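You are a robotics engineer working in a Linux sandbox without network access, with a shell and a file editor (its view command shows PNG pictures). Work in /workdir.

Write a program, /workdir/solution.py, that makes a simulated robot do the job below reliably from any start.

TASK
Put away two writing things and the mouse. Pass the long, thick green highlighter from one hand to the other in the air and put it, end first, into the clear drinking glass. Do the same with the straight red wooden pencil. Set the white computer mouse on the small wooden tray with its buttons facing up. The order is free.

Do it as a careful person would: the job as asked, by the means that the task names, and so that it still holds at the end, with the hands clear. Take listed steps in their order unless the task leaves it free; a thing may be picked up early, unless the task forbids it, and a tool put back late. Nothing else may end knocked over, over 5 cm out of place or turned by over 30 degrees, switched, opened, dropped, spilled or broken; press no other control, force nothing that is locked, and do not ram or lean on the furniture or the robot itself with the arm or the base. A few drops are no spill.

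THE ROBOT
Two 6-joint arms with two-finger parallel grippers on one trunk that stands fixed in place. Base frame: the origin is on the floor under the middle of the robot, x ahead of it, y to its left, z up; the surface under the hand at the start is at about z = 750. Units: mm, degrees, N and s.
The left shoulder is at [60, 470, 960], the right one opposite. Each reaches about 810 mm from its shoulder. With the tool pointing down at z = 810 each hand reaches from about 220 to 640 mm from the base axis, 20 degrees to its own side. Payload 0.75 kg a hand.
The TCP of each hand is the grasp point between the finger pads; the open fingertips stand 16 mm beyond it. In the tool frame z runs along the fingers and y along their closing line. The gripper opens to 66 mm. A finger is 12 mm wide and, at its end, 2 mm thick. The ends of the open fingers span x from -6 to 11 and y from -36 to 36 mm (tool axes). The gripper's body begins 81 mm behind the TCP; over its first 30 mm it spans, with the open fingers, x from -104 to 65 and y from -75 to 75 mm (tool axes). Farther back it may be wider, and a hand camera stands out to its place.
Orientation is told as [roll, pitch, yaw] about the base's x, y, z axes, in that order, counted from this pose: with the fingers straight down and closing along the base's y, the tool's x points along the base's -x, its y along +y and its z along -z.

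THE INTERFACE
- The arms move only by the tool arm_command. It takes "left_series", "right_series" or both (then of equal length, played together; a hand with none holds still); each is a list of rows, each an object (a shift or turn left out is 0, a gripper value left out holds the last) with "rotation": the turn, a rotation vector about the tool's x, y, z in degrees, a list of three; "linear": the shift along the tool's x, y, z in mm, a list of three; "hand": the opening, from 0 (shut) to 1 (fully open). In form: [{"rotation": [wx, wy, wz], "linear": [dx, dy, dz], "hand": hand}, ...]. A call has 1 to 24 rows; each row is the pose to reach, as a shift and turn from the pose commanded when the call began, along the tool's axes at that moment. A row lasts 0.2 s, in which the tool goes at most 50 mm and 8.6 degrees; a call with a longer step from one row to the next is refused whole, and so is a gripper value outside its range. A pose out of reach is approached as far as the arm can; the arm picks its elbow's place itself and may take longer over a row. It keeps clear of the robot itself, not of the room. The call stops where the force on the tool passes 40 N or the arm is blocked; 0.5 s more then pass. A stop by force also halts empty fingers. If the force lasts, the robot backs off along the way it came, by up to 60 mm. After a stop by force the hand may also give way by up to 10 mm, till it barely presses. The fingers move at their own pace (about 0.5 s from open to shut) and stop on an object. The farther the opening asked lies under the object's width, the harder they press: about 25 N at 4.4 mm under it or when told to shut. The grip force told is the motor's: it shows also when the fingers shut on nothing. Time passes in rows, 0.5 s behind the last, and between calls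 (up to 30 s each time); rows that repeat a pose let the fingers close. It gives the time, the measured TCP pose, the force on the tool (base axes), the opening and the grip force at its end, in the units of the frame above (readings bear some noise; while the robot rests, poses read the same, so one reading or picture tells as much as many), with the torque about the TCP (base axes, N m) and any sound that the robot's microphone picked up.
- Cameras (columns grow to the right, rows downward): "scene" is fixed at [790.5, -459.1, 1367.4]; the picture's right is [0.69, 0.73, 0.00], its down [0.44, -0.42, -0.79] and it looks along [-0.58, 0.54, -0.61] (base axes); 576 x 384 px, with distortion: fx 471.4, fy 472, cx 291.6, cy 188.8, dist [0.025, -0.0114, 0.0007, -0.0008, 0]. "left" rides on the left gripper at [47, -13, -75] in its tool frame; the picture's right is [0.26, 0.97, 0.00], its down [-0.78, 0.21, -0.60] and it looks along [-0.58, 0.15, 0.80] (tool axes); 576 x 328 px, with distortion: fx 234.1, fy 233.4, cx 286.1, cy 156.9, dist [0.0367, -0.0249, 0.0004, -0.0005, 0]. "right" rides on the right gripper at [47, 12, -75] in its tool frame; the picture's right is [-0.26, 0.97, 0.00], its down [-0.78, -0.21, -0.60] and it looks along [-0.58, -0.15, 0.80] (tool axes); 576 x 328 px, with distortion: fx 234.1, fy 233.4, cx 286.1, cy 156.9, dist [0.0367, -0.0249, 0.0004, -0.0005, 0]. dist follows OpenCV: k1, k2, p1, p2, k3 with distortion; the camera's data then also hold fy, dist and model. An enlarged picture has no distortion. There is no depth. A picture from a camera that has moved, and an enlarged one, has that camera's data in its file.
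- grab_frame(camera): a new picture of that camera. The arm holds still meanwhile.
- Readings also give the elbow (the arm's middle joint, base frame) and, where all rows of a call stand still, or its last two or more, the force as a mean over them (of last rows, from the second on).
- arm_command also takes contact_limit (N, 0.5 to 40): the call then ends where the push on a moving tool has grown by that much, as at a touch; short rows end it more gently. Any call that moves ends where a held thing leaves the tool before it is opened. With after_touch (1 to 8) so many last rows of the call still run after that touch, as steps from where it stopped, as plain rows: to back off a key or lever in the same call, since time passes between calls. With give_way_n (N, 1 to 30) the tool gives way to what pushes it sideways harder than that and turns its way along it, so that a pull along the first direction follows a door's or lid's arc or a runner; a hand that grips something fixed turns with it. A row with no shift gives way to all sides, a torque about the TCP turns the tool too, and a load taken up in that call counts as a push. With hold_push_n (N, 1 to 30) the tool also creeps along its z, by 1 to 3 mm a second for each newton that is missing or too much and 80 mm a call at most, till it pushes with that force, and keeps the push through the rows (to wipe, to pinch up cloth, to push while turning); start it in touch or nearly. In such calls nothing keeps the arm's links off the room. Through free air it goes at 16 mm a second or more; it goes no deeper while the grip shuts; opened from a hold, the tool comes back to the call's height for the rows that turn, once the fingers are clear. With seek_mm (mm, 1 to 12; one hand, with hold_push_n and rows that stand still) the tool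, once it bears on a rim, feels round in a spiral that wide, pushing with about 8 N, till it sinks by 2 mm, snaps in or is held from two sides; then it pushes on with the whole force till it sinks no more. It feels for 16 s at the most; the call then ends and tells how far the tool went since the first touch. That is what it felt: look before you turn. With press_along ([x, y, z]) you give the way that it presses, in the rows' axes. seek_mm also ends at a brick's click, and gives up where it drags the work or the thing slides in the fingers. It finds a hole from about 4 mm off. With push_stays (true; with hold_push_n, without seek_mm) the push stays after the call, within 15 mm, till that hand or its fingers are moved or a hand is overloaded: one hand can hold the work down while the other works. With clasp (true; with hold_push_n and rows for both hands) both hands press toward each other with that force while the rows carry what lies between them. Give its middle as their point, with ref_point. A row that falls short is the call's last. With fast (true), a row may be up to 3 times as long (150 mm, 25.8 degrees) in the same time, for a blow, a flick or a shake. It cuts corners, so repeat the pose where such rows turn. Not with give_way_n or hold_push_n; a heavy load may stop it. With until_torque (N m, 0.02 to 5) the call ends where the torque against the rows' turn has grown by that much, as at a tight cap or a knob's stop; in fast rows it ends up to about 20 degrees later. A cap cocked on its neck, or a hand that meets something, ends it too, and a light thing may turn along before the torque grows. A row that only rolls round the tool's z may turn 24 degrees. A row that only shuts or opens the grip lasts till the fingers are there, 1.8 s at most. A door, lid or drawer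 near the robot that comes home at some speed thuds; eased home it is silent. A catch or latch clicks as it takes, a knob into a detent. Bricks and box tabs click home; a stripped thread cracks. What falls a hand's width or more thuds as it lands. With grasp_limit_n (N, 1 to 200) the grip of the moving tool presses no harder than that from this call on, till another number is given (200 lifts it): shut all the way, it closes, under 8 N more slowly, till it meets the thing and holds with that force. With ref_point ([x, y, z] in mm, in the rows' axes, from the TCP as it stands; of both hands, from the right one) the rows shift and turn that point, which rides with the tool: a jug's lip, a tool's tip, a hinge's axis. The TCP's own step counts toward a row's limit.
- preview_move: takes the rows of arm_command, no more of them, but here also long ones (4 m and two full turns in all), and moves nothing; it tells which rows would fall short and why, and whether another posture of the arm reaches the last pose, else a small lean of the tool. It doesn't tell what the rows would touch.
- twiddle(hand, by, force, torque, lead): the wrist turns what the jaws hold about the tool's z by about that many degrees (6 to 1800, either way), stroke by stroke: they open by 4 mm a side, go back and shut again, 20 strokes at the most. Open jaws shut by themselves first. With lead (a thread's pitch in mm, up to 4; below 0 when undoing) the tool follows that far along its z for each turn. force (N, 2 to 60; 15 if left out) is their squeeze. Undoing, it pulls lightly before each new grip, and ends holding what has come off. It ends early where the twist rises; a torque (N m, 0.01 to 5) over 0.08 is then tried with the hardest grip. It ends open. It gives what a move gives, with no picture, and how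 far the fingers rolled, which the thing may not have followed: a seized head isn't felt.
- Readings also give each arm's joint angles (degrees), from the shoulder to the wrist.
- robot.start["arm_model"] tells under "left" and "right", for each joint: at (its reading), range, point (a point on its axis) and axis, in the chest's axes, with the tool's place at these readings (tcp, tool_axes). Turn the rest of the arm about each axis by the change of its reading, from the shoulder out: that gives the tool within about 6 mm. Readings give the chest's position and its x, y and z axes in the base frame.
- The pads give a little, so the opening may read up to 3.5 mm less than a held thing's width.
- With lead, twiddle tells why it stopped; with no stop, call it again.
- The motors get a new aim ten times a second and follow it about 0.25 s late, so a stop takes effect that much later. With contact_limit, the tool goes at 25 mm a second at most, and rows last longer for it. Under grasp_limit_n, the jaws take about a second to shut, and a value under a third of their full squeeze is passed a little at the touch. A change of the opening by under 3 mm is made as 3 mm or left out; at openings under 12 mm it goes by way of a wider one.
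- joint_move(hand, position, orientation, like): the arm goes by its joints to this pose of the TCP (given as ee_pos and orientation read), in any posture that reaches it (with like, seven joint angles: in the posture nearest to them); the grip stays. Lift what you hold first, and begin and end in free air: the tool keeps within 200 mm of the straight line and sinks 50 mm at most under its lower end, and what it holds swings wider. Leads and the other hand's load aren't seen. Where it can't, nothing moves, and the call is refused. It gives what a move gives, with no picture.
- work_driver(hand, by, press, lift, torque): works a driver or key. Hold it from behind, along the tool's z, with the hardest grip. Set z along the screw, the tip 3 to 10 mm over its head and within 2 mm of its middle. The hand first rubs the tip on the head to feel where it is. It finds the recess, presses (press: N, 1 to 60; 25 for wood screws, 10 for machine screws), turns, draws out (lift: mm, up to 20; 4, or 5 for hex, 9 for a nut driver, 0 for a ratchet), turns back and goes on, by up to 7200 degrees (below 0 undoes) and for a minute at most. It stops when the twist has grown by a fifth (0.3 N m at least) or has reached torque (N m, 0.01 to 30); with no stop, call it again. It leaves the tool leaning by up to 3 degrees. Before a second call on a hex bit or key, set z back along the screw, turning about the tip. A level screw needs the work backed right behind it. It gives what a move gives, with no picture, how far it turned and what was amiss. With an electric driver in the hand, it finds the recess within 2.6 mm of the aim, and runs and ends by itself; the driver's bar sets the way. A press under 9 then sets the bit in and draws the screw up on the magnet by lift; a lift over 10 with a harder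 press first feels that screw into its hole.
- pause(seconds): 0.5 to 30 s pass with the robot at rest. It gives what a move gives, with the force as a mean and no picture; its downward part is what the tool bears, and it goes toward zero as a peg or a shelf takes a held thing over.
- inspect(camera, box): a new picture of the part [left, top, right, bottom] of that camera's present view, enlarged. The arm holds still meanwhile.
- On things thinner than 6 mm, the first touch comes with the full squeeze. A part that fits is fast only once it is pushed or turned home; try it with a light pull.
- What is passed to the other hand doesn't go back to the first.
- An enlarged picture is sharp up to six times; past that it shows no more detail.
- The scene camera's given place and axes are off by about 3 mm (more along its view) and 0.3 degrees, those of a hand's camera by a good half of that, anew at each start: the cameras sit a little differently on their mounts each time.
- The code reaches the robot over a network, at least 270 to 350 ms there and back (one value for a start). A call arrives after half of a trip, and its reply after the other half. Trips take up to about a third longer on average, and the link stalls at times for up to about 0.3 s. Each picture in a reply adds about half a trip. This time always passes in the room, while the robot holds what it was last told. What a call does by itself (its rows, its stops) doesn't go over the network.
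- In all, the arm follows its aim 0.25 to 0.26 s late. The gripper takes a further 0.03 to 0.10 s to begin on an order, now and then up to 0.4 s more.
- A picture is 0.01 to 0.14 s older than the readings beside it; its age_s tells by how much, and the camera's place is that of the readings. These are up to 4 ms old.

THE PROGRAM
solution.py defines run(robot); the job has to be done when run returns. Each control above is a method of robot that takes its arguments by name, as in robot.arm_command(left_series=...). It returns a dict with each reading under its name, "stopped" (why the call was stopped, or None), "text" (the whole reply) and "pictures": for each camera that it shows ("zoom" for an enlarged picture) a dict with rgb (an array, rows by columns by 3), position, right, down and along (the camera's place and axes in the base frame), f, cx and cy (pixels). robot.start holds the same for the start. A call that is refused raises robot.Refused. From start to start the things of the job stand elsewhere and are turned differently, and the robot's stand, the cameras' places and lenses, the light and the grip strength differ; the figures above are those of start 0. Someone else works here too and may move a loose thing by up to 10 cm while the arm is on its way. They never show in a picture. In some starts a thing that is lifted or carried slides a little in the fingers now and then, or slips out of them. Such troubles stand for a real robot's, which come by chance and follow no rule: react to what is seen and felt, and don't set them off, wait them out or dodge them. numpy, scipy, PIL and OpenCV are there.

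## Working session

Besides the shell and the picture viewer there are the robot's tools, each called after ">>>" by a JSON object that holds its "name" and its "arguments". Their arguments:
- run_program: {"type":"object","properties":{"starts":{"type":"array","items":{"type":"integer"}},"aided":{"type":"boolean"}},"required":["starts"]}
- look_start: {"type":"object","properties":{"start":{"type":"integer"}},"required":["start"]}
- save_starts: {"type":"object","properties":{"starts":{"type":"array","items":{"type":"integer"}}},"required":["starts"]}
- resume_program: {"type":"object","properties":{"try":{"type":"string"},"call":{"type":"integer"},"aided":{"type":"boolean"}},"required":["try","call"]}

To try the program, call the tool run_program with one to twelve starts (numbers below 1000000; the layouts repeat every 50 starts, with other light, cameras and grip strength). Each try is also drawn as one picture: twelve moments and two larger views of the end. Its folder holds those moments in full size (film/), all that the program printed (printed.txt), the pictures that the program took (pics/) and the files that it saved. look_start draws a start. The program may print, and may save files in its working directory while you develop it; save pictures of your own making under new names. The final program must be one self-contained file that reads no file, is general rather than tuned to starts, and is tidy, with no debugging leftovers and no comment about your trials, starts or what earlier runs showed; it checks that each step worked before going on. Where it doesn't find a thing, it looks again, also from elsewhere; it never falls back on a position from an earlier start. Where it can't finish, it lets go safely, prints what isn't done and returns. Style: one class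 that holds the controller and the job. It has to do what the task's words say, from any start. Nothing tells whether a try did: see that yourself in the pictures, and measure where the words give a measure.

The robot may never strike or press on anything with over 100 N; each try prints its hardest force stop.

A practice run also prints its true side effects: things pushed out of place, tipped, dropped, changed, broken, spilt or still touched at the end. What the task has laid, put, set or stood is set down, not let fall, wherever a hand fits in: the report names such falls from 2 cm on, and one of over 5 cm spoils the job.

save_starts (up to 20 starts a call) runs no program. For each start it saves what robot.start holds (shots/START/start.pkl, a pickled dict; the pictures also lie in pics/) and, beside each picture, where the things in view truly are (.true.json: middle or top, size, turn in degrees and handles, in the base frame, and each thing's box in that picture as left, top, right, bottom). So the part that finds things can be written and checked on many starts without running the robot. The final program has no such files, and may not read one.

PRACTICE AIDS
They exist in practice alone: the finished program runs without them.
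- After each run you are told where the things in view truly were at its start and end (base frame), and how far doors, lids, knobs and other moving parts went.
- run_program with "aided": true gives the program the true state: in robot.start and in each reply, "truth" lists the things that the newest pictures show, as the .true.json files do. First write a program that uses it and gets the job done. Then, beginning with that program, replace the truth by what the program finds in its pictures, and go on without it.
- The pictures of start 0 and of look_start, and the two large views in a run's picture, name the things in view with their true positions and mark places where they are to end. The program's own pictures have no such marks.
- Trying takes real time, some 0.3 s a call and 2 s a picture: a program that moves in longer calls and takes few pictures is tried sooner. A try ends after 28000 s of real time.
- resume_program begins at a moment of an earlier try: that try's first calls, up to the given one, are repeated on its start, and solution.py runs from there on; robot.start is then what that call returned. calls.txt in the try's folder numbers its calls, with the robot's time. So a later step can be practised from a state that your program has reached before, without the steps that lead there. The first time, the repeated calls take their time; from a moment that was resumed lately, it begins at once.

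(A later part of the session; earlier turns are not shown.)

>>> {"name": "run_program", "arguments": {"starts": [401,402,403,409,413,416,418,422,424,426,427,428]}}

```text
start 401: the program ran to its end; ended at 668 s after 326 calls; force stops 0; side effects: none; picture: runs/033_start401/film.png
truly, at the start (base frame, mm): highlighter middle [346.0, 266.0, 758.0], turned 4.0 degrees; drinking glass middle [393.0, -76.0, 796.0], turned 66.0 degrees; pencil middle [377.0, 142.0, 754.0], turned -174.0 degrees; computer mouse middle [386.0, 39.0, 761.0], turned -112.0 degrees; wooden tray middle [368.0, -214.0, 756.0], turned 155.0 degrees; menu mouse button middle [411.0, 14.0, 761.0], slid to -0.0 (shut 0.0, open 1.0); main mouse button middle [421.0, 39.0, 761.0], slid to -0.0 (shut 0.0, open 1.0); sponge middle [590.0, -200.0, 766.0]; patch lead plug middle [531.0, 307.0, 755.0], turned -11.0 degrees; cassette middle [565.0, 200.0, 756.0], turned -87.0 degrees
truly, at the end (base frame, mm): highlighter middle [434.0, 8.0, 816.0], turned -65.0 degrees; drinking glass middle [429.0, 15.0, 796.0], turned 66.0 degrees; pencil middle [404.0, 19.0, 832.0], turned -32.0 degrees; computer mouse middle [369.0, -211.0, 768.0], turned 64.0 degrees; wooden tray middle [369.0, -212.0, 756.0], turned 155.0 degrees; main mouse button middle [334.0, -209.0, 769.0], slid to -0.0 (shut 0.0, open 1.0); scroll wheel middle [344.0, -199.0, 771.0], turned to -0.0 degrees (shut 0.0, open 360.0); menu mouse button middle [346.0, -185.0, 770.0], slid to -0.0 (shut 0.0, open 1.0)
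truly, parts that move: menu mouse button slides from 0 (shut) to 1 (open) mm: -0 at the start, -0 to -0 on the way, -0 at the end; main mouse button slides from 0 (shut) to 1 (open) mm: -0 at the start, -0 to -0 on the way, -0 at the end; recorder record key slides from 0 (shut) to 3 (open) mm: -0 at the start, -0 to -0 on the way, -0 at the end; recorder play key slides from 0 (shut) to 3 (open) mm: -0 at the start, -0 to -0 on the way, -0 at the end; recorder rewind key slides from 0 (shut) to 3 (open) mm: -0 at the start, -0 to -0 on the way, -0 at the end; recorder forward key slides from 0 (shut) to 3 (open) mm: -0 at the start, -0 to -0 on the way, -0 at the end; recorder stop key slides from 0 (shut) to 3 (open) mm: -0 at the start, -0 to -0 on the way, -0 at the end; recorder lid turns from 0 (shut) to 95 (open) degrees: -0 at the start, -0 to -0 on the way, -0 at the end
the mouse has left the left hand
the mouse has left the right hand
the mouse has left the right hand
All three things are put away.

start 402: the program ran to its end; ended at 501 s after 251 calls; force stops 0; side effects: none; picture: runs/033_start402/film.png
truly, at the start (base frame, mm): highlighter middle [402.0, 285.0, 758.0], turned 62.0 degrees; drinking glass middle [498.0, -43.0, 796.0], turned 159.0 degrees; pencil middle [331.0, 182.0, 754.0], turned -4.0 degrees; computer mouse middle [455.0, 87.0, 761.0], turned 85.0 degrees; wooden tray middle [341.0, -195.0, 756.0], turned -131.0 degrees; main mouse button middle [421.0, 77.0, 761.0], slid to -0.0 (shut 0.0, open 1.0); menu mouse button middle [424.0, 103.0, 761.0], slid to -0.0 (shut 0.0, open 1.0); scroll wheel middle [427.0, 90.0, 763.0], turned to -0.0 degrees (shut 0.0, open 360.0); sponge middle [590.0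, -200.0, 766.0]; cassette middle [565.0, 200.0, 756.0], turned -87.0 degrees; patch lead plug middle [531.0, 307.0, 755.0], turned -11.0 degrees; recorder stop key middle [605.0, 326.0, 806.0], slid to -0.0 (shut 0.0, open 3.0); recorder forward key middle [605.0, 353.0, 806.0], slid to -0.0 (shut 0.0, open 3.0); recorder rewind key middle [605.0, 380.0, 806.0], slid to -0.0 (shut 0.0, open 3.0)
truly, at the end (base frame, mm): highlighter middle [507.0, -44.0, 816.0], turned -26.0 degrees; drinking glass middle [498.0, -43.0, 796.0], turned 159.0 degrees; pencil middle [474.0, -49.0, 832.0], turned 175.0 degrees; computer mouse middle [341.0, -196.0, 768.0], turned 140.0 degrees; wooden tray middle [341.0, -195.0, 756.0], turned -131.0 degrees; main mouse button middle [330.0, -229.0, 769.0], slid to -0.0 (shut 0.0, open 1.0); scroll wheel middle [322.0, -217.0, 772.0], turned to -0.0 degrees (shut 0.0, open 360.0); menu mouse button middle [309.0, -212.0, 769.0], slid to -0.0 (shut 0.0, open 1.0); patch lead middle [543.0, 429.0, 753.0]; recorder rewind key middle [605.0, 380.0, 806.0], slid to -0.0 (shut 0.0, open 3.0); recorder forward key middle [605.0, 353.0, 806.0], slid to -0.0 (shut 0.0, open 3.0); patch lead plug middle [531.0, 307.0, 755.0], turned -11.0 degrees; recorder stop key middle [605.0, 326.0, 806.0], slid to -0.0 (shut 0.0, open 3.0)
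truly, parts that move: main mouse button slides from 0 (shut) to 1 (open) mm: -0 at the start, -0 to -0 on the way, -0 at the end; menu mouse button slides from 0 (shut) to 1 (open) mm: -0 at the start, -0 to -0 on the way, -0 at the end; scroll wheel turns from 0 (shut) to 360 (open) degrees: -0 at the start, -0 to -0 on the way, -0 at the end; recorder stop key slides from 0 (shut) to 3 (open) mm: -0 at the start, -0 to -0 on the way, -0 at the end; recorder forward key slides from 0 (shut) to 3 (open) mm: -0 at the start, -0 to -0 on the way, -0 at the end; recorder rewind key slides from 0 (shut) to 3 (open) mm: -0 at the start, -0 to -0 on the way, -0 at the end; recorder play key slides from 0 (shut) to 3 (open) mm: -0 at the start, -0 to -0 on the way, -0 at the end; recorder lid turns from 0 (shut) to 95 (open) degrees: -0 at the start, -0 to -0 on the way, -0 at the end
All three things are put away.

start 403: the program ran to its end; ended at 445 s after 225 calls; force stops 0; side effects: none; picture: runs/033_start403/film.png
truly, at the start (base frame, mm): highlighter middle [529.0, 159.0, 758.0], turned -67.0 degrees; drinking glass middle [566.0, -43.0, 796.0], turned -140.0 degrees; pencil middle [437.0, 98.0, 754.0], turned 114.0 degrees; computer mouse middle [369.0, -75.0, 761.0], turned 12.0 degrees; wooden tray middle [424.0, -246.0, 756.0], turned -162.0 degrees; menu mouse button middle [375.0, -40.0, 761.0], slid to -0.0 (shut 0.0, open 1.0); main mouse button middle [349.0, -46.0, 761.0], slid to -0.0 (shut 0.0, open 1.0); scroll wheel middle [363.0, -48.0, 763.0], turned to -0.0 degrees (shut 0.0, open 360.0); patch lead plug middle [581.0, 207.0, 755.0], turned -11.0 degrees; cassette middle [615.0, 100.0, 756.0], turned -87.0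 degrees; recorder stop key middle [655.0, 226.0, 806.0], slid to -0.0 (shut 0.0, open 3.0); recorder forward key middle [655.0, 253.0, 806.0], slid to -0.0 (shut 0.0, open 3.0); recorder rewind key middle [655.0, 280.0, 806.0], slid to -0.0 (shut 0.0, open 3.0); patch lead middle [593.0, 329.0, 753.0]; recorder play key middle [655.0, 307.0, 806.0], slid to -0.0 (shut 0.0, open 3.0); recorder record key middle [655.0, 334.0, 806.0], slid to -0.0 (shut 0.0, open 3.0)
truly, at the end (base frame, mm): highlighter middle [567.0, -58.0, 819.0], turned -96.0 degrees; drinking glass middle [566.0, -43.0, 796.0], turned -140.0 degrees; pencil middle [554.0, -65.0, 832.0], turned 87.0 degrees; computer mouse middle [426.0, -245.0, 768.0], turned -72.0 degrees; wooden tray middle [425.0, -245.0, 756.0], turned -162.0 degrees; menu mouse button middle [461.0, -248.0, 770.0], slid to -0.0 (shut 0.0, open 1.0); main mouse button middle [453.0, -223.0, 769.0], slid to -0.0 (shut 0.0, open 1.0); patch lead plug middle [597.0, 448.0, 755.0], turned -171.0 degrees
truly, parts that move: menu mouse button slides from 0 (shut) to 1 (open) mm: -0 at the start, -0 to -0 on the way, -0 at the end; main mouse button slides from 0 (shut) to 1 (open) mm: -0 at the start, -0 to -0 on the way, -0 at the end; scroll wheel turns from 0 (shut) to 360 (open) degrees: -0 at the start, -0 to -0 on the way, -0 at the end; recorder stop key slides from 0 (shut) to 3 (open) mm: -0 at the start, -0 to -0 on the way, -0 at the end; recorder forward key slides from 0 (shut) to 3 (open) mm: -0 at the start, -0 to -0 on the way, -0 at the end; recorder rewind key slides from 0 (shut) to 3 (open) mm: -0 at the start, -0 to -0 on the way, -0 at the end; recorder play key slides from 0 (shut) to 3 (open) mm: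 -0 at the start, -0 to -0 on the way, -0 at the end; recorder record key slides from 0 (shut) to 3 (open) mm: -0 at the start, -0 to -0 on the way, -0 at the end
the highlighter is not where it was expected
All three things are put away.

start 409: the program ran to its end; ended at 568 s after 299 calls; force stops 0; side effects: none; picture: runs/033_start409/film.png
truly, at the start (base frame, mm): highlighter middle [524.0, 177.0, 758.0], turned 84.0 degrees; drinking glass middle [535.0, -292.0, 796.0], turned 106.0 degrees; pencil middle [441.0, 143.0, 754.0], turned 111.0 degrees; computer mouse middle [512.0, -103.0, 761.0], turned 121.0 degrees; wooden tray middle [396.0, -250.0, 756.0], turned 56.0 degrees; menu mouse button middle [477.0, -108.0, 761.0], slid to -0.0 (shut 0.0, open 1.0); main mouse button middle [491.0, -131.0, 761.0], slid to -0.0 (shut 0.0, open 1.0)
truly, at the end (base frame, mm): highlighter middle [534.0, -283.0, 816.0], turned -59.0 degrees; drinking glass middle [535.0, -292.0, 796.0], turned 106.0 degrees; pencil middle [528.0, -315.0, 831.0], turned 95.0 degrees; computer mouse middle [396.0, -250.0, 768.0], turned 147.0 degrees; wooden tray middle [396.0, -250.0, 756.0], turned 56.0 degrees; main mouse button middle [389.0, -285.0, 769.0], slid to -0.0 (shut 0.0, open 1.0); scroll wheel middle [380.0, -273.0, 771.0], turned to -0.0 degrees (shut 0.0, open 360.0); menu mouse button middle [367.0, -270.0, 769.0], slid to -0.0 (shut 0.0, open 1.0)
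truly, parts that move: menu mouse button slides from 0 (shut) to 1 (open) mm: -0 at the start, -0 to -0 on the way, -0 at the end; main mouse button slides from 0 (shut) to 1 (open) mm: -0 at the start, -0 to -0 on the way, -0 at the end; recorder stop key slides from 0 (shut) to 3 (open) mm: -0 at the start, -0 to -0 on the way, -0 at the end; recorder forward key slides from 0 (shut) to 3 (open) mm: -0 at the start, -0 to -0 on the way, -0 at the end; recorder rewind key slides from 0 (shut) to 3 (open) mm: -0 at the start, -0 to -0 on the way, -0 at the end; recorder play key slides from 0 (shut) to 3 (open) mm: -0 at the start, -0 to -0 on the way, -0 at the end; recorder record key slides from 0 (shut) to 3 (open) mm: -0 at the start, -0 to -0 on the way, -0 at the end; recorder lid turns from 0 (shut) to 95 (open) degrees: -0 at the start, -0 to -0 on the way, -0 at the end
the highlighter has left the left hand
All three things are put away.

start 413: the program ran to its end; ended at 611 s after 315 calls; force stops 0; side effects: none; picture: runs/033_start413/film.png
truly, at the start (base frame, mm): highlighter middle [472.0, 371.0, 758.0], turned 120.0 degrees; drinking glass middle [483.0, -3.0, 796.0], turned 147.0 degrees; pencil middle [340.0, 243.0, 754.0], turned 170.0 degrees; computer mouse middle [343.0, 113.0, 761.0], turned -127.0 degrees; wooden tray middle [339.0, -128.0, 756.0], turned 43.0 degrees; menu mouse button middle [361.0, 83.0, 761.0], slid to -0.0 (shut 0.0, open 1.0); scroll wheel middle [365.0, 96.0, 763.0], turned to -0.0 degrees (shut 0.0, open 360.0); main mouse button middle [377.0, 104.0, 761.0], slid to -0.0 (shut 0.0, open 1.0); recorder forward key middle [605.0, 353.0, 806.0], slid to -0.0 (shut 0.0, open 3.0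); recorder rewind key middle [605.0, 380.0, 806.0], slid to -0.0 (shut 0.0, open 3.0); recorder stop key middle [605.0, 326.0, 806.0], slid to -0.0 (shut 0.0, open 3.0); recorder play key middle [605.0, 407.0, 806.0], slid to -0.0 (shut 0.0, open 3.0); sponge middle [590.0, -200.0, 766.0]; recorder record key middle [605.0, 434.0, 806.0], slid to -0.0 (shut 0.0, open 3.0); patch lead plug middle [531.0, 307.0, 755.0], turned -11.0 degrees; patch lead middle [543.0, 429.0, 753.0]
truly, at the end (base frame, mm): highlighter middle [468.0, -4.0, 819.0], turned 0.0 degrees; drinking glass middle [483.0, -3.0, 796.0], turned 147.0 degrees; pencil middle [503.0, -17.0, 831.0], turned 125.0 degrees; computer mouse middle [341.0, -126.0, 767.0], turned -48.0 degrees; wooden tray middle [340.0, -127.0, 756.0], turned 43.0 degrees; patch lead middle [543.0, 429.0, 753.0]; recorder record key middle [605.0, 434.0, 806.0], slid to -0.0 (shut 0.0, open 3.0); recorder play key middle [605.0, 407.0, 806.0], slid to -0.0 (shut 0.0, open 3.0); recorder rewind key middle [605.0, 380.0, 806.0], slid to -0.0 (shut 0.0, open 3.0); recorder forward key middle [605.0, 353.0, 806.0], slid to -0.0 (shut 0.0, open 3.0); patch lead plug middle [531.0, 307.0, 755.0], turned -11.0 degrees; recorder stop key middle [605.0, 326.0, 806.0], slid to -0.0 (shut 0.0, open 3.0)
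truly, parts that move: menu mouse button slides from 0 (shut) to 1 (open) mm: -0 at the start, -0 to -0 on the way, -0 at the end; scroll wheel turns from 0 (shut) to 360 (open) degrees: -0 at the start, -0 to -0 on the way, -0 at the end; main mouse button slides from 0 (shut) to 1 (open) mm: -0 at the start, -0 to -0 on the way, -0 at the end; recorder forward key slides from 0 (shut) to 3 (open) mm: -0 at the start, -0 to -0 on the way, -0 at the end; recorder rewind key slides from 0 (shut) to 3 (open) mm: -0 at the start, -0 to -0 on the way, -0 at the end; recorder stop key slides from 0 (shut) to 3 (open) mm: -0 at the start, -0 to -0 on the way, -0 at the end; recorder play key slides from 0 (shut) to 3 (open) mm: -0 at the start, -0 to -0 on the way, -0 at the end; recorder record key slides from 0 (shut) to 3 (open) mm: -0 at the start, -0 to -0 on the way, -0 at the end
the highlighter is not where it was expected
the pencil has shifted in the fingers
the pencil has shifted in the fingers
All three things are put away.

start 416: the program ran to its end; ended at 477 s after 234 calls; force stops 0; side effects: none; picture: runs/033_start416/film.png
truly, at the start (base frame, mm): highlighter middle [457.0, 36.0, 758.0], turned -149.0 degrees; drinking glass middle [460.0, -91.0, 796.0], turned 88.0 degrees; pencil middle [295.0, 133.0, 754.0], turned 91.0 degrees; computer mouse middle [282.0, -77.0, 761.0], turned -162.0 degrees; wooden tray middle [390.0, -228.0, 756.0], turned 80.0 degrees; scroll wheel middle [290.0, -104.0, 763.0], turned to -0.0 degrees (shut 0.0, open 360.0); main mouse button middle [305.0, -104.0, 761.0], slid to -0.0 (shut 0.0, open 1.0); menu mouse button middle [279.0, -112.0, 761.0], slid to -0.0 (shut 0.0, open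 1.0); cassette middle [565.0, 100.0, 756.0], turned -87.0 degrees; patch lead plug middle [531.0, 207.0, 755.0], turned -11.0 degrees; recorder stop key middle [605.0, 226.0, 806.0], slid to -0.0 (shut 0.0, open 3.0); recorder forward key middle [605.0, 253.0, 806.0], slid to -0.0 (shut 0.0, open 3.0); recorder rewind key middle [605.0, 280.0, 806.0], slid to -0.0 (shut 0.0, open 3.0); recorder play key middle [605.0, 307.0, 806.0], slid to -0.0 (shut 0.0, open 3.0); patch lead middle [543.0, 329.0, 753.0]; sponge middle [590.0, -300.0, 766.0]
truly, at the end (base frame, mm): highlighter middle [467.0, -105.0, 820.0], turned -65.0 degrees; drinking glass middle [460.0, -91.0, 796.0], turned 88.0 degrees; pencil middle [455.0, -67.0, 831.0], turned -101.0 degrees; computer mouse middle [392.0, -228.0, 768.0], turned 169.0 degrees; wooden tray middle [390.0, -228.0, 756.0], turned 80.0 degrees; menu mouse button middle [372.0, -257.0, 769.0], slid to -0.0 (shut 0.0, open 1.0); scroll wheel middle [386.0, -255.0, 771.0], turned to -0.0 degrees (shut 0.0, open 360.0); main mouse button middle [398.0, -263.0, 768.0], slid to -0.0 (shut 0.0, open 1.0); patch lead plug middle [547.0, 448.0, 755.0], turned -171.0 degrees; patch lead middle [543.0, 329.0, 753.0]; recorder record key middle [605.0, 334.0, 806.0], slid to -0.0 (shut 0.0, open 3.0); recorder play key middle [605.0, 307.0, 806.0], slid to -0.0 (shut 0.0, open 3.0)
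truly, parts that move: scroll wheel turns from 0 (shut) to 360 (open) degrees: -0 at the start, -0 to -0 on the way, -0 at the end; main mouse button slides from 0 (shut) to 1 (open) mm: -0 at the start, -0 to -0 on the way, -0 at the end; menu mouse button slides from 0 (shut) to 1 (open) mm: -0 at the start, -0 to -0 on the way, -0 at the end; recorder stop key slides from 0 (shut) to 3 (open) mm: -0 at the start, -0 to -0 on the way, -0 at the end; recorder forward key slides from 0 (shut) to 3 (open) mm: -0 at the start, -0 to -0 on the way, -0 at the end; recorder rewind key slides from 0 (shut) to 3 (open) mm: -0 at the start, -0 to -0 on the way, -0 at the end; recorder play key slides from 0 (shut) to 3 (open) mm: -0 at the start, -0 to -0 on the way, -0 at the end; recorder record key slides from 0 (shut) to 3 (open) mm: -0 at the start, -0 to -0 on the way, -0 at the end
All three things are put away.

start 418: the program ran to its end; ended at 484 s after 234 calls; force stops 0; side effects: none; picture: runs/033_start418/film.png
truly, at the start (base frame, mm): highlighter middle [471.0, 235.0, 758.0], turned 74.0 degrees; drinking glass middle [413.0, -153.0, 796.0], turned -5.0 degrees; pencil middle [309.0, 104.0, 754.0], turned -141.0 degrees; computer mouse middle [314.0, -151.0, 761.0], turned 167.0 degrees; wooden tray middle [360.0, -276.0, 756.0], turned -11.0 degrees; main mouse button middle [320.0, -186.0, 761.0], slid to -0.0 (shut 0.0, open 1.0); menu mouse button middle [294.0, -180.0, 761.0], slid to -0.0 (shut 0.0, open 1.0); sponge middle [590.0, -250.0, 766.0]; cassette middle [565.0, 150.0, 756.0], turned -87.0 degrees; patch lead plug middle [531.0, 257.0, 755.0], turned -11.0 degrees
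truly, at the end (base frame, mm): highlighter middle [402.0, -143.0, 819.0], turned 141.0 degrees; drinking glass middle [413.0, -153.0, 796.0], turned -5.0 degrees; pencil middle [426.0, -176.0, 833.0], turned -34.0 degrees; computer mouse middle [361.0, -276.0, 769.0], turned -100.0 degrees; wooden tray middle [361.0, -276.0, 756.0], turned -11.0 degrees; scroll wheel middle [388.0, -281.0, 771.0], turned to -0.0 degrees (shut 0.0, open 360.0); main mouse button middle [395.0, -269.0, 769.0], slid to -0.0 (shut 0.0, open 1.0); menu mouse button middle [391.0, -295.0, 769.0], slid to -0.0 (shut 0.0, open 1.0); sponge middle [590.0, -250.0, 766.0]; patch lead plug middle [547.0, 498.0, 755.0], turned -171.0 degrees; patch lead middle [543.0, 379.0, 753.0]; recorder record key middle [605.0, 384.0, 806.0], slid to -0.0 (shut 0.0, open 3.0); recorder play key middle [605.0, 357.0, 806.0], slid to -0.0 (shut 0.0, open 3.0); recorder rewind key middle [605.0, 330.0, 806.0], slid to -0.0 (shut 0.0, open 3.0); usb stick middle [571.0, 583.0, 754.0], turned -70.0 degrees; recorder forward key middle [605.0, 303.0, 806.0], slid to -0.0 (shut 0.0, open 3.0)
truly, parts that move: main mouse button slides from 0 (shut) to 1 (open) mm: -0 at the start, -0 to -0 on the way, -0 at the end; menu mouse button slides from 0 (shut) to 1 (open) mm: -0 at the start, -0 to -0 on the way, -0 at the end; recorder record key slides from 0 (shut) to 3 (open) mm: -0 at the start, -0 to -0 on the way, -0 at the end; recorder play key slides from 0 (shut) to 3 (open) mm: -0 at the start, -0 to -0 on the way, -0 at the end; recorder rewind key slides from 0 (shut) to 3 (open) mm: -0 at the start, -0 to -0 on the way, -0 at the end; recorder forward key slides from 0 (shut) to 3 (open) mm: -0 at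 the start, -0 to -0 on the way, -0 at the end; scroll wheel turns from 0 (shut) to 360 (open) degrees: -0 at the start, -0 to -0 on the way, -0 at the end; recorder stop key slides from 0 (shut) to 3 (open) mm: -0 at the start, -0 to -0 on the way, -0 at the end
All three things are put away.

start 422: the program ran to its end; ended at 484 s after 240 calls; force stops 0; side effects: none; picture: runs/033_start422/film.png
truly, at the start (base frame, mm): highlighter middle [490.0, 137.0, 758.0], turned -121.0 degrees; drinking glass middle [561.0, -29.0, 796.0], turned 148.0 degrees; pencil middle [418.0, 308.0, 754.0], turned 44.0 degrees; computer mouse middle [393.0, 8.0, 761.0], turned 134.0 degrees; wooden tray middle [403.0, -227.0, 756.0], turned 79.0 degrees; main mouse button middle [379.0, -24.0, 761.0], slid to -0.0 (shut 0.0, open 1.0); scroll wheel middle [373.0, -11.0, 763.0], turned to -0.0 degrees (shut 0.0, open 360.0); menu mouse button middle [360.0, -5.0, 761.0], slid to -0.0 (shut 0.0, open 1.0); sponge middle [640.0, -250.0, 766.0]; patch lead plug middle [581.0, 257.0, 755.0], turned -11.0 degrees
truly, at the end (base frame, mm): highlighter middle [562.0, -44.0, 819.0], turned -92.0 degrees; drinking glass middle [561.0, -29.0, 796.0], turned 148.0 degrees; pencil middle [550.0, -52.0, 832.0], turned -93.0 degrees; computer mouse middle [403.0, -227.0, 768.0], turned 170.0 degrees; wooden tray middle [403.0, -227.0, 756.0], turned 79.0 degrees; main mouse button middle [411.0, -262.0, 769.0], slid to -0.0 (shut 0.0, open 1.0); menu mouse button middle [384.0, -257.0, 770.0], slid to -0.0 (shut 0.0, open 1.0); sponge middle [640.0, -250.0, 766.0]; rechargeable battery middle [750.0, -40.0, 757.0], turned -90.0 degrees; rechargeable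 battery middle [750.0, -10.0, 757.0], turned -90.0 degrees; cassette middle [615.0, 150.0, 756.0], turned -87.0 degrees; rechargeable battery middle [750.0, 20.0, 757.0], turned -90.0 degrees; rechargeable battery middle [750.0, 50.0, 757.0], turned -90.0 degrees; microphone plug middle [726.0, 175.0, 756.0], turned -90.0 degrees; battery charger middle [865.0, -100.0, 765.0], turned -90.0 degrees; patch lead plug middle [581.0, 257.0, 755.0], turned -11.0 degrees
truly, parts that move: main mouse button slides from 0 (shut) to 1 (open) mm: -0 at the start, -0 to -0 on the way, -0 at the end; scroll wheel turns from 0 (shut) to 360 (open) degrees: -0 at the start, -0 to -0 on the way, -0 at the end; menu mouse button slides from 0 (shut) to 1 (open) mm: -0 at the start, -0 to -0 on the way, -0 at the end; recorder stop key slides from 0 (shut) to 3 (open) mm: -0 at the start, -0 to -0 on the way, -0 at the end; recorder forward key slides from 0 (shut) to 3 (open) mm: -0 at the start, -0 to -0 on the way, -0 at the end; recorder rewind key slides from 0 (shut) to 3 (open) mm: -0 at the start, -0 to -0 on the way, -0 at the end; recorder play key slides from 0 (shut) to 3 (open) mm: -0 at the start, -0 to -0 on the way, -0 at the end; recorder record key slides from 0 (shut) to 3 (open) mm: -0 at the start, -0 to -0 on the way, -0 at the end
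All three things are put away.

start 424: the program ran to its end; ended at 481 s after 239 calls; force stops 0; side effects: none; picture: runs/033_start424/film.png
truly, at the start (base frame, mm): highlighter middle [378.0, 132.0, 758.0], turned -99.0 degrees; drinking glass middle [451.0, -45.0, 796.0], turned 93.0 degrees; pencil middle [249.0, 202.0, 754.0], turned -135.0 degrees; computer mouse middle [266.0, -76.0, 761.0], turned -171.0 degrees; wooden tray middle [263.0, -221.0, 756.0], turned -28.0 degrees; recorder stop key middle [555.0, 226.0, 806.0], slid to -0.0 (shut 0.0, open 3.0); recorder forward key middle [555.0, 253.0, 806.0], slid to -0.0 (shut 0.0, open 3.0); scroll wheel middle [271.0, -104.0, 763.0], turned to -0.0 degrees (shut 0.0, open 360.0); patch lead plug middle [481.0, 207.0, 755.0], turned -11.0 degrees; main mouse button middle [285.0, -106.0, 761.0], slid to -0.0 (shut 0.0, open 1.0); menu mouse button middle [258.0, -110.0, 761.0], slid to -0.0 (shut 0.0, open 1.0); recorder rewind key middle [555.0, 280.0, 806.0], slid to -0.0 (shut 0.0, open 3.0); recorder play key middle [555.0, 307.0, 806.0], slid to -0.0 (shut 0.0, open 3.0); recorder record key middle [555.0, 334.0, 806.0], slid to -0.0 (shut 0.0, open 3.0); cassette middle [515.0, 100.0, 756.0], turned -87.0 degrees; patch lead middle [493.0, 329.0, 753.0]
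truly, at the end (base frame, mm): highlighter middle [460.0, -51.0, 816.0], turned -76.0 degrees; drinking glass middle [451.0, -45.0, 796.0], turned 93.0 degrees; pencil middle [451.0, -21.0, 831.0], turned 77.0 degrees; computer mouse middle [265.0, -220.0, 768.0], turned 62.0 degrees; wooden tray middle [264.0, -221.0, 756.0], turned -28.0 degrees; menu mouse button middle [242.0, -193.0, 769.0], slid to -0.0 (shut 0.0, open 1.0); main mouse button middle [229.0, -217.0, 769.0], slid to -0.0 (shut 0.0, open 1.0); sponge middle [540.0, -300.0, 766.0]; cassette middle [515.0, 100.0, 756.0], turned -87.0 degrees; rechargeable battery middle [650.0, -90.0, 757.0], turned -90.0 degrees; rechargeable battery middle [650.0, -60.0, 757.0], turned -90.0 degrees; rechargeable battery middle [650.0, -30.0, 757.0], turned -90.0 degrees; rechargeable battery middle [650.0, 0.0, 757.0], turned -90.0 degrees; patch lead plug middle [497.0, 448.0, 755.0], turned -171.0 degrees; usb stick middle [521.0, 533.0, 754.0], turned -70.0 degrees; recorder record key middle [555.0, 334.0, 806.0], slid to -0.0 (shut 0.0, open 3.0)
truly, parts that move: recorder stop key slides from 0 (shut) to 3 (open) mm: -0 at the start, -0 to -0 on the way, -0 at the end; recorder forward key slides from 0 (shut) to 3 (open) mm: -0 at the start, -0 to -0 on the way, -0 at the end; scroll wheel turns from 0 (shut) to 360 (open) degrees: -0 at the start, -0 to -0 on the way, -0 at the end; main mouse button slides from 0 (shut) to 1 (open) mm: -0 at the start, -0 to -0 on the way, -0 at the end; menu mouse button slides from 0 (shut) to 1 (open) mm: -0 at the start, -0 to -0 on the way, -0 at the end; recorder rewind key slides from 0 (shut) to 3 (open) mm: -0 at the start, -0 to -0 on the way, -0 at the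 end; recorder play key slides from 0 (shut) to 3 (open) mm: -0 at the start, -0 to -0 on the way, -0 at the end; recorder record key slides from 0 (shut) to 3 (open) mm: -0 at the start, -0 to -0 on the way, -0 at the end
the highlighter is not where it was expected
All three things are put away.

start 426: the program ran to its end; ended at 426 s after 218 calls; force stops 0; side effects: none; picture: runs/033_start426/film.png
truly, at the start (base frame, mm): highlighter middle [465.0, 179.0, 758.0], turned -30.0 degrees; drinking glass middle [515.0, -126.0, 796.0], turned -132.0 degrees; pencil middle [421.0, 31.0, 754.0], turned -35.0 degrees; computer mouse middle [377.0, -134.0, 761.0], turned 85.0 degrees; wooden tray middle [415.0, -277.0, 756.0], turned 57.0 degrees; menu mouse button middle [346.0, -118.0, 761.0], slid to -0.0 (shut 0.0, open 1.0); main mouse button middle [343.0, -144.0, 761.0], slid to -0.0 (shut 0.0, open 1.0); cassette middle [615.0, 100.0, 756.0], turned -87.0 degrees; patch lead plug middle [581.0, 207.0, 755.0], turned -11.0 degrees; recorder stop key middle [655.0, 226.0, 806.0], slid to -0.0 (shut 0.0, open 3.0); recorder forward key middle [655.0, 253.0, 806.0], slid to -0.0 (shut 0.0, open 3.0); recorder rewind key middle [655.0, 280.0, 806.0], slid to -0.0 (shut 0.0, open 3.0)
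truly, at the end (base frame, mm): highlighter middle [508.0, -121.0, 816.0], turned 154.0 degrees; drinking glass middle [515.0, -126.0, 796.0], turned -132.0 degrees; pencil middle [532.0, -144.0, 833.0], turned -23.0 degrees; computer mouse middle [417.0, -277.0, 768.0], turned -33.0 degrees; wooden tray middle [416.0, -277.0, 756.0], turned 57.0 degrees; scroll wheel middle [432.0, -253.0, 771.0], turned to -0.0 degrees (shut 0.0, open 360.0); menu mouse button middle [446.0, -257.0, 769.0], slid to -0.0 (shut 0.0, open 1.0); main mouse button middle [423.0, -242.0, 769.0], slid to -0.0 (shut 0.0, open 1.0)
truly, parts that move: menu mouse button slides from 0 (shut) to 1 (open) mm: -0 at the start, -0 to -0 on the way, -0 at the end; main mouse button slides from 0 (shut) to 1 (open) mm: -0 at the start, -0 to -0 on the way, -0 at the end; recorder stop key slides from 0 (shut) to 3 (open) mm: -0 at the start, -0 to -0 on the way, -0 at the end; recorder forward key slides from 0 (shut) to 3 (open) mm: -0 at the start, -0 to -0 on the way, -0 at the end; recorder rewind key slides from 0 (shut) to 3 (open) mm: -0 at the start, -0 to -0 on the way, -0 at the end; scroll wheel turns from 0 (shut) to 360 (open) degrees: -0 at the start, -0 to -0 on the way, -0 at the end; recorder play key slides from 0 (shut) to 3 (open) mm: -0 at the start, -0 to -0 on the way, -0 at the end; recorder record key slides from 0 (shut) to 3 (open) mm: -0 at the start, -0 to -0 on the way, -0 at the end
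All three things are put away.

start 427: the program ran to its end; ended at 559 s after 293 calls; force stops 0; side effects: none; picture: runs/033_start427/film.png
truly, at the start (base frame, mm): highlighter middle [487.0, 197.0, 758.0], turned -87.0 degrees; drinking glass middle [526.0, -110.0, 796.0], turned -1.0 degrees; pencil middle [377.0, 292.0, 754.0], turned 40.0 degrees; computer mouse middle [377.0, 78.0, 761.0], turned -107.0 degrees; wooden tray middle [373.0, -119.0, 756.0], turned -131.0 degrees; main mouse button middle [412.0, 81.0, 761.0], slid to -0.0 (shut 0.0, open 1.0); scroll wheel middle [404.0, 70.0, 763.0], turned to -0.0 degrees (shut 0.0, open 360.0); menu mouse button middle [404.0, 55.0, 761.0], slid to -0.0 (shut 0.0, open 1.0); patch lead plug middle [581.0, 307.0, 755.0], turned -11.0 degrees; cassette middle [615.0, 200.0, 756.0], turned -87.0 degrees; recorder stop key middle [655.0, 326.0, 806.0], slid to -0.0 (shut 0.0, open 3.0); recorder forward key middle [655.0, 353.0, 806.0], slid to -0.0 (shut 0.0, open 3.0); recorder rewind key middle [655.0, 380.0, 806.0], slid to -0.0 (shut 0.0, open 3.0); recorder play key middle [655.0, 407.0, 806.0], slid to -0.0 (shut 0.0, open 3.0); patch lead middle [593.0, 429.0, 753.0]; recorder record key middle [655.0, 434.0, 806.0], slid to -0.0 (shut 0.0, open 3.0)
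truly, at the end (base frame, mm): highlighter middle [513.0, -103.0, 819.0], turned 154.0 degrees; drinking glass middle [526.0, -110.0, 796.0], turned -1.0 degrees; pencil middle [541.0, -129.0, 832.0], turned 154.0 degrees; computer mouse middle [372.0, -120.0, 768.0], turned 139.0 degrees; wooden tray middle [372.0, -120.0, 756.0], turned -131.0 degrees; patch lead middle [593.0, 429.0, 753.0]; main mouse button middle [360.0, -154.0, 769.0], slid to -0.0 (shut 0.0, open 1.0); patch lead plug middle [597.0, 548.0, 755.0], turned -171.0 degrees
truly, parts that move: main mouse button slides from 0 (shut) to 1 (open) mm: -0 at the start, -0 to -0 on the way, -0 at the end; scroll wheel turns from 0 (shut) to 360 (open) degrees: -0 at the start, -0 to -0 on the way, -0 at the end; menu mouse button slides from 0 (shut) to 1 (open) mm: -0 at the start, -0 to -0 on the way, -0 at the end; recorder stop key slides from 0 (shut) to 3 (open) mm: -0 at the start, -0 to -0 on the way, -0 at the end; recorder forward key slides from 0 (shut) to 3 (open) mm: -0 at the start, -0 to -0 on the way, -0 at the end; recorder rewind key slides from 0 (shut) to 3 (open) mm: -0 at the start, -0 to -0 on the way, -0 at the end; recorder play key slides from 0 (shut) to 3 (open) mm: -0 at the start, -0 to -0 on the way, -0 at the end; recorder record key slides from 0 (shut) to 3 (open) mm: -0 at the start, -0 to -0 on the way, -0 at the end
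the glass is not where it was expected
All three things are put away.

start 428: the program ran to its end; ended at 513 s after 253 calls; force stops 0; side effects: none; picture: runs/033_start428/film.png
truly, at the start (base frame, mm): highlighter middle [435.0, 89.0, 758.0], turned -124.0 degrees; drinking glass middle [486.0, -246.0, 796.0], turned 92.0 degrees; pencil middle [300.0, 252.0, 754.0], turned -52.0 degrees; computer mouse middle [351.0, -67.0, 761.0], turned -28.0 degrees; wooden tray middle [308.0, -215.0, 756.0], turned 29.0 degrees; scroll wheel middle [364.0, -42.0, 763.0], turned to -0.0 degrees (shut 0.0, open 360.0); menu mouse button middle [378.0, -44.0, 761.0], slid to -0.0 (shut 0.0, open 1.0); main mouse button middle [354.0, -32.0, 761.0], slid to -0.0 (shut 0.0, open 1.0); cassette middle [565.0, 150.0, 756.0], turned -87.0 degrees; patch lead plug middle [531.0, 257.0, 755.0], turned -11.0 degrees; recorder stop key middle [605.0, 276.0, 806.0], slid to -0.0 (shut 0.0, open 3.0); sponge middle [590.0, -250.0, 766.0]; recorder forward key middle [605.0, 303.0, 806.0], slid to -0.0 (shut 0.0, open 3.0); recorder rewind key middle [605.0, 330.0, 806.0], slid to -0.0 (shut 0.0, open 3.0); recorder play key middle [605.0, 357.0, 806.0], slid to -0.0 (shut 0.0, open 3.0); patch lead middle [543.0, 379.0, 753.0]
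truly, at the end (base frame, mm): highlighter middle [496.0, -248.0, 817.0], turned 170.0 degrees; drinking glass middle [486.0, -246.0, 796.0], turned 92.0 degrees; pencil middle [460.0, -243.0, 833.0], turned 147.0 degrees; computer mouse middle [311.0, -215.0, 767.0], turned -61.0 degrees; wooden tray middle [309.0, -214.0, 756.0], turned 29.0 degrees; menu mouse button middle [346.0, -211.0, 770.0], slid to -0.0 (shut 0.0, open 1.0); scroll wheel middle [335.0, -201.0, 772.0], turned to -0.0 degrees (shut 0.0, open 360.0); main mouse button middle [333.0, -187.0, 770.0], slid to -0.0 (shut 0.0, open 1.0)
truly, parts that move: scroll wheel turns from 0 (shut) to 360 (open) degrees: -0 at the start, -0 to -0 on the way, -0 at the end; menu mouse button slides from 0 (shut) to 1 (open) mm: -0 at the start, -0 to -0 on the way, -0 at the end; main mouse button slides from 0 (shut) to 1 (open) mm: -0 at the start, -0 to -0 on the way, -0 at the end; recorder stop key slides from 0 (shut) to 3 (open) mm: -0 at the start, -0 to -0 on the way, -0 at the end; recorder forward key slides from 0 (shut) to 3 (open) mm: -0 at the start, -0 to -0 on the way, -0 at the end; recorder rewind key slides from 0 (shut) to 3 (open) mm: -0 at the start, -0 to -0 on the way, -0 at the end; recorder play key slides from 0 (shut) to 3 (open) mm: -0 at the start, -0 to -0 on the way, -0 at the end; recorder record key slides from 0 (shut) to 3 (open) mm: -0 at the start, -0 to -0 on the way, -0 at the end
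the highlighter has left the left hand
the highlighter is not where it was expected
All three things are put away.
```

```bash
cd /workdir; python3 dev/s.py 033 2>&1 | cut -c1-210 | head -90; grep -n "glass" runs/033_start401/dbg.txt | grep -E "adopt|CAL" | cut -c1-220 | head
```

```text
== 033_start401
[60 135s] STOP stopped in row 8 (left hand): the held thing left the tool; the commanded pose is now the measured one
[60 135s]   !! send ['left'] the mouse has left the left hand
[62 140s] slide left [375.9  42.2 860.3] miss [ 0.4 -1.6 12.7] [ 1.  -0.7  0.3] q [57 34 76 -8 60 35] w 12.0 F [13.0, -17.2, -3.8] cpu 0.0
[89 196s] DONE set_aside ['mouse'] cpu 1
[107 231s] slide right [323.9  38.6 763.5] miss [0.7 1.2 5. ] [ 0.2 -0.2  0.3] q [ 63  60  49   0  73 -25] w 66.0 F [-2.3, -4.4, 12.7] cpu 0.0
[112 242s] STOP stopped in row 4 (right hand): the held thing left the tool; the commanded pose is now the measured one
[112 242s]   !! send ['right'] the mouse has left the right hand
[114 247s] slide right [323.5  39.8 860.1] miss [ 3.3  2.6 16.9] [ 1.1 -1.5  0.3] q [ 63  51  43  -1  84 -24] w 12.0 F [-2.0, -1.8, -8.9] cpu 0.0
[137 292s] slide right [324.   34.1 763.5] miss [-0.1  2.3  4.5] [ 0.7 -0.4  0.1] q [ 63  58  52   0  71 -34] w 66.0 F [1.6, 6.5, 11.5] cpu 0.0
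[142 306s] STOP stopped in row 17 (right hand): the held thing left the tool; the commanded pose is now the measured one
[142 306s]   !! send ['right'] the mouse has left the right hand
[144 311s] slide right [281.6 -61.5 870.4] miss [ 1.6  3.6 11.3] [-0.4 -1.2  0.3] q [61 27 87  1 65 12] w 12.0 F [-1.9, -2.2, -8.8] cpu 0.0
[186 382s]   adopt glass scene True  [432.  14. 750.] sup 1.00 (array([431.7,  14.8, 750. ]), [1.0, 0.01, -0.0])
== 033_start402
[67 150s] DONE set_aside ['mouse'] cpu 0
[243 479s]   adopt pencil left False HOME [524.7 -45.1 835.3] sup 0.00
== 033_start403
[84 174s]   !! verify [] the highlighter is not where it was expected
[91 183s]   adopt highlighter scene True  [480.  202.  758.5] sup 0.98 (array([479.5, 204. , 758.5]), [0.38, -0.92, -0.0])
== 033_start409
[134 245s] STOP stopped in row 20 (left hand): the held thing left the tool; the commanded pose is now the measured one
[134 245s]   !! send ['left'] the highlighter has left the left hand
[136 250s] slide left [456.9  93.  889.1] miss [ 0.4 -3.2 14.9] [ 1.2 -1.  -0.2] q [ 53  38  66 -27  69  64] w 12.0 F [1.9, 0.2, -8.7] cpu 0.0
[143 257s]   adopt highlighter scene True  [468.  108.  766.5] sup 0.99 (array([473.9, 107.5, 767.7]), [0.98, 0.16, -0.07])
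[201 377s] slid high [-0.6  0.2  3.6] 2 deg
[216 402s]   adopt highlighter left False HOME [ 536.5 -296.2  818.9] sup 0.00
[223 411s]   adopt pencil scene True  [424. 144. 754.] sup 1.00 (array([427.3, 138.3, 754. ]), [-0.34, 0.94, -0.0])
[244 452s] slid penc [ 0.9 -0.2 -3.2] 0 deg
== 033_start413
[104 218s] DONE set_aside ['mouse'] cpu 0
[148 306s]   !! verify [] the highlighter is not where it was expected
[154 314s]   adopt highlighter scene True  [368.  384.  758.5] sup 0.99 (array([370.6, 381.7, 758.5]), [-0.63, 0.77, -0.0])
[254 484s]   !! verify [] the pencil has shifted in the fingers
[260 500s]   !! verify [] the pencil has shifted in the fingers
[264 506s] slid penc [ 6.1 -0.2  0.3] 0 deg
[268 518s] slid penc [-4.2 -0.1 -0.7] 0 deg
[305 588s] slide right [522.8 -27.4 912.5] miss [ 9.9 -7.6  7. ] [ 0.  -1.4  0.3] q [ 46  39  67 -22  42  73] w 5.5 F [13.6, 7.3, 13.1] cpu 0.0
== 033_start416
[148 305s] slid high [ 0.1 -0.4  0.8] 4 deg
== 033_start418
[140 287s] slid high [-3.5  0.1  0.3] -0 deg
[140 287s] slid high [3.5 0.3 0. ] 0 deg
[230 470s]   adopt pencil scene False HOME [ 438.1 -152.5  835.2] sup 0.00
[231 470s]   adopt pencil scene False HOME [ 438.1 -152.6  835.2] sup 0.00
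== 033_start422
[235 469s]   adopt pencil scene False HOME [583.  -35.5 835.2] sup 0.00
[236 469s]   adopt pencil scene False HOME [583.  -35.5 835.2] sup 0.00
== 033_start424
[81 171s]   !! verify [] the highlighter is not where it was expected
[88 181s]   adopt highlighter scene True  [318.   56.  758.5] sup 0.99 (array([319.4,  57.8, 758.5]), [-0.2, -0.98, 0.0])
[110 226s] slid high [-3.5  0.1 -1.2] 1 deg
[233 468s]   adopt highlighter scene False HOME [458.4 -46.2 818.8] sup 0.00
[234 468s]   adopt highlighter scene False HOME [458.5 -46.2 818.8] sup 0.00
== 033_start426
[198 385s] slid penc [-1.7 -0.1 -3.2] 0 deg
== 033_start427
[70 152s] DONE set_aside ['mouse'] cpu 0
[255 483s]   !! verify [] the glass is not where it was expected
== 033_start428
[70 148s] slide right [ 311.2 -215.   775.5] miss [4.2 1.  1.8] [-0.1 -0.8  0.3] q [ 45  23 118  -1  39  16] w 56.8 F [-7.7, -8.1, 5.7] cpu 0.0
[92 192s] STOP stopped in row 8 (left hand): the held thing left the tool; the commanded pose is now the measured one
[92 192s]   !! send ['left'] the highlighter has left the left hand
[94 197s] slide left [448.7 108.3 859. ] miss [ 3.3 -2.6 14.3] [-1.6 -0.4 -0.1] q [ 45  40  65  -3  73 -80] w 11.9 F [1.7, -1.2, -8.1] cpu 0.0
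[106 223s]   !! verify [] the highlighter is not where it was expected
[113 235s]   adopt highlighter scene True  [460.  172.  758.5] sup 0.98 (array([463.4, 176.1, 758.5]), [-0.62, -0.79, 0.0])
[245 489s]   adopt pencil left False HOME [ 513.6 -246.   835.3] sup 0.00
5:[8 4s]   adopt glass scene True  [392. -72. 750.] sup 0.87 (array([391.7, -73. , 750. ]), [1.0, 0.01, -0.0])
180:[186 382s]   adopt glass scene True  [432.  14. 750.] sup 1.00 (array([431.7,  14.8, 750. ]), [1.0, 0.01, -0.0])
```

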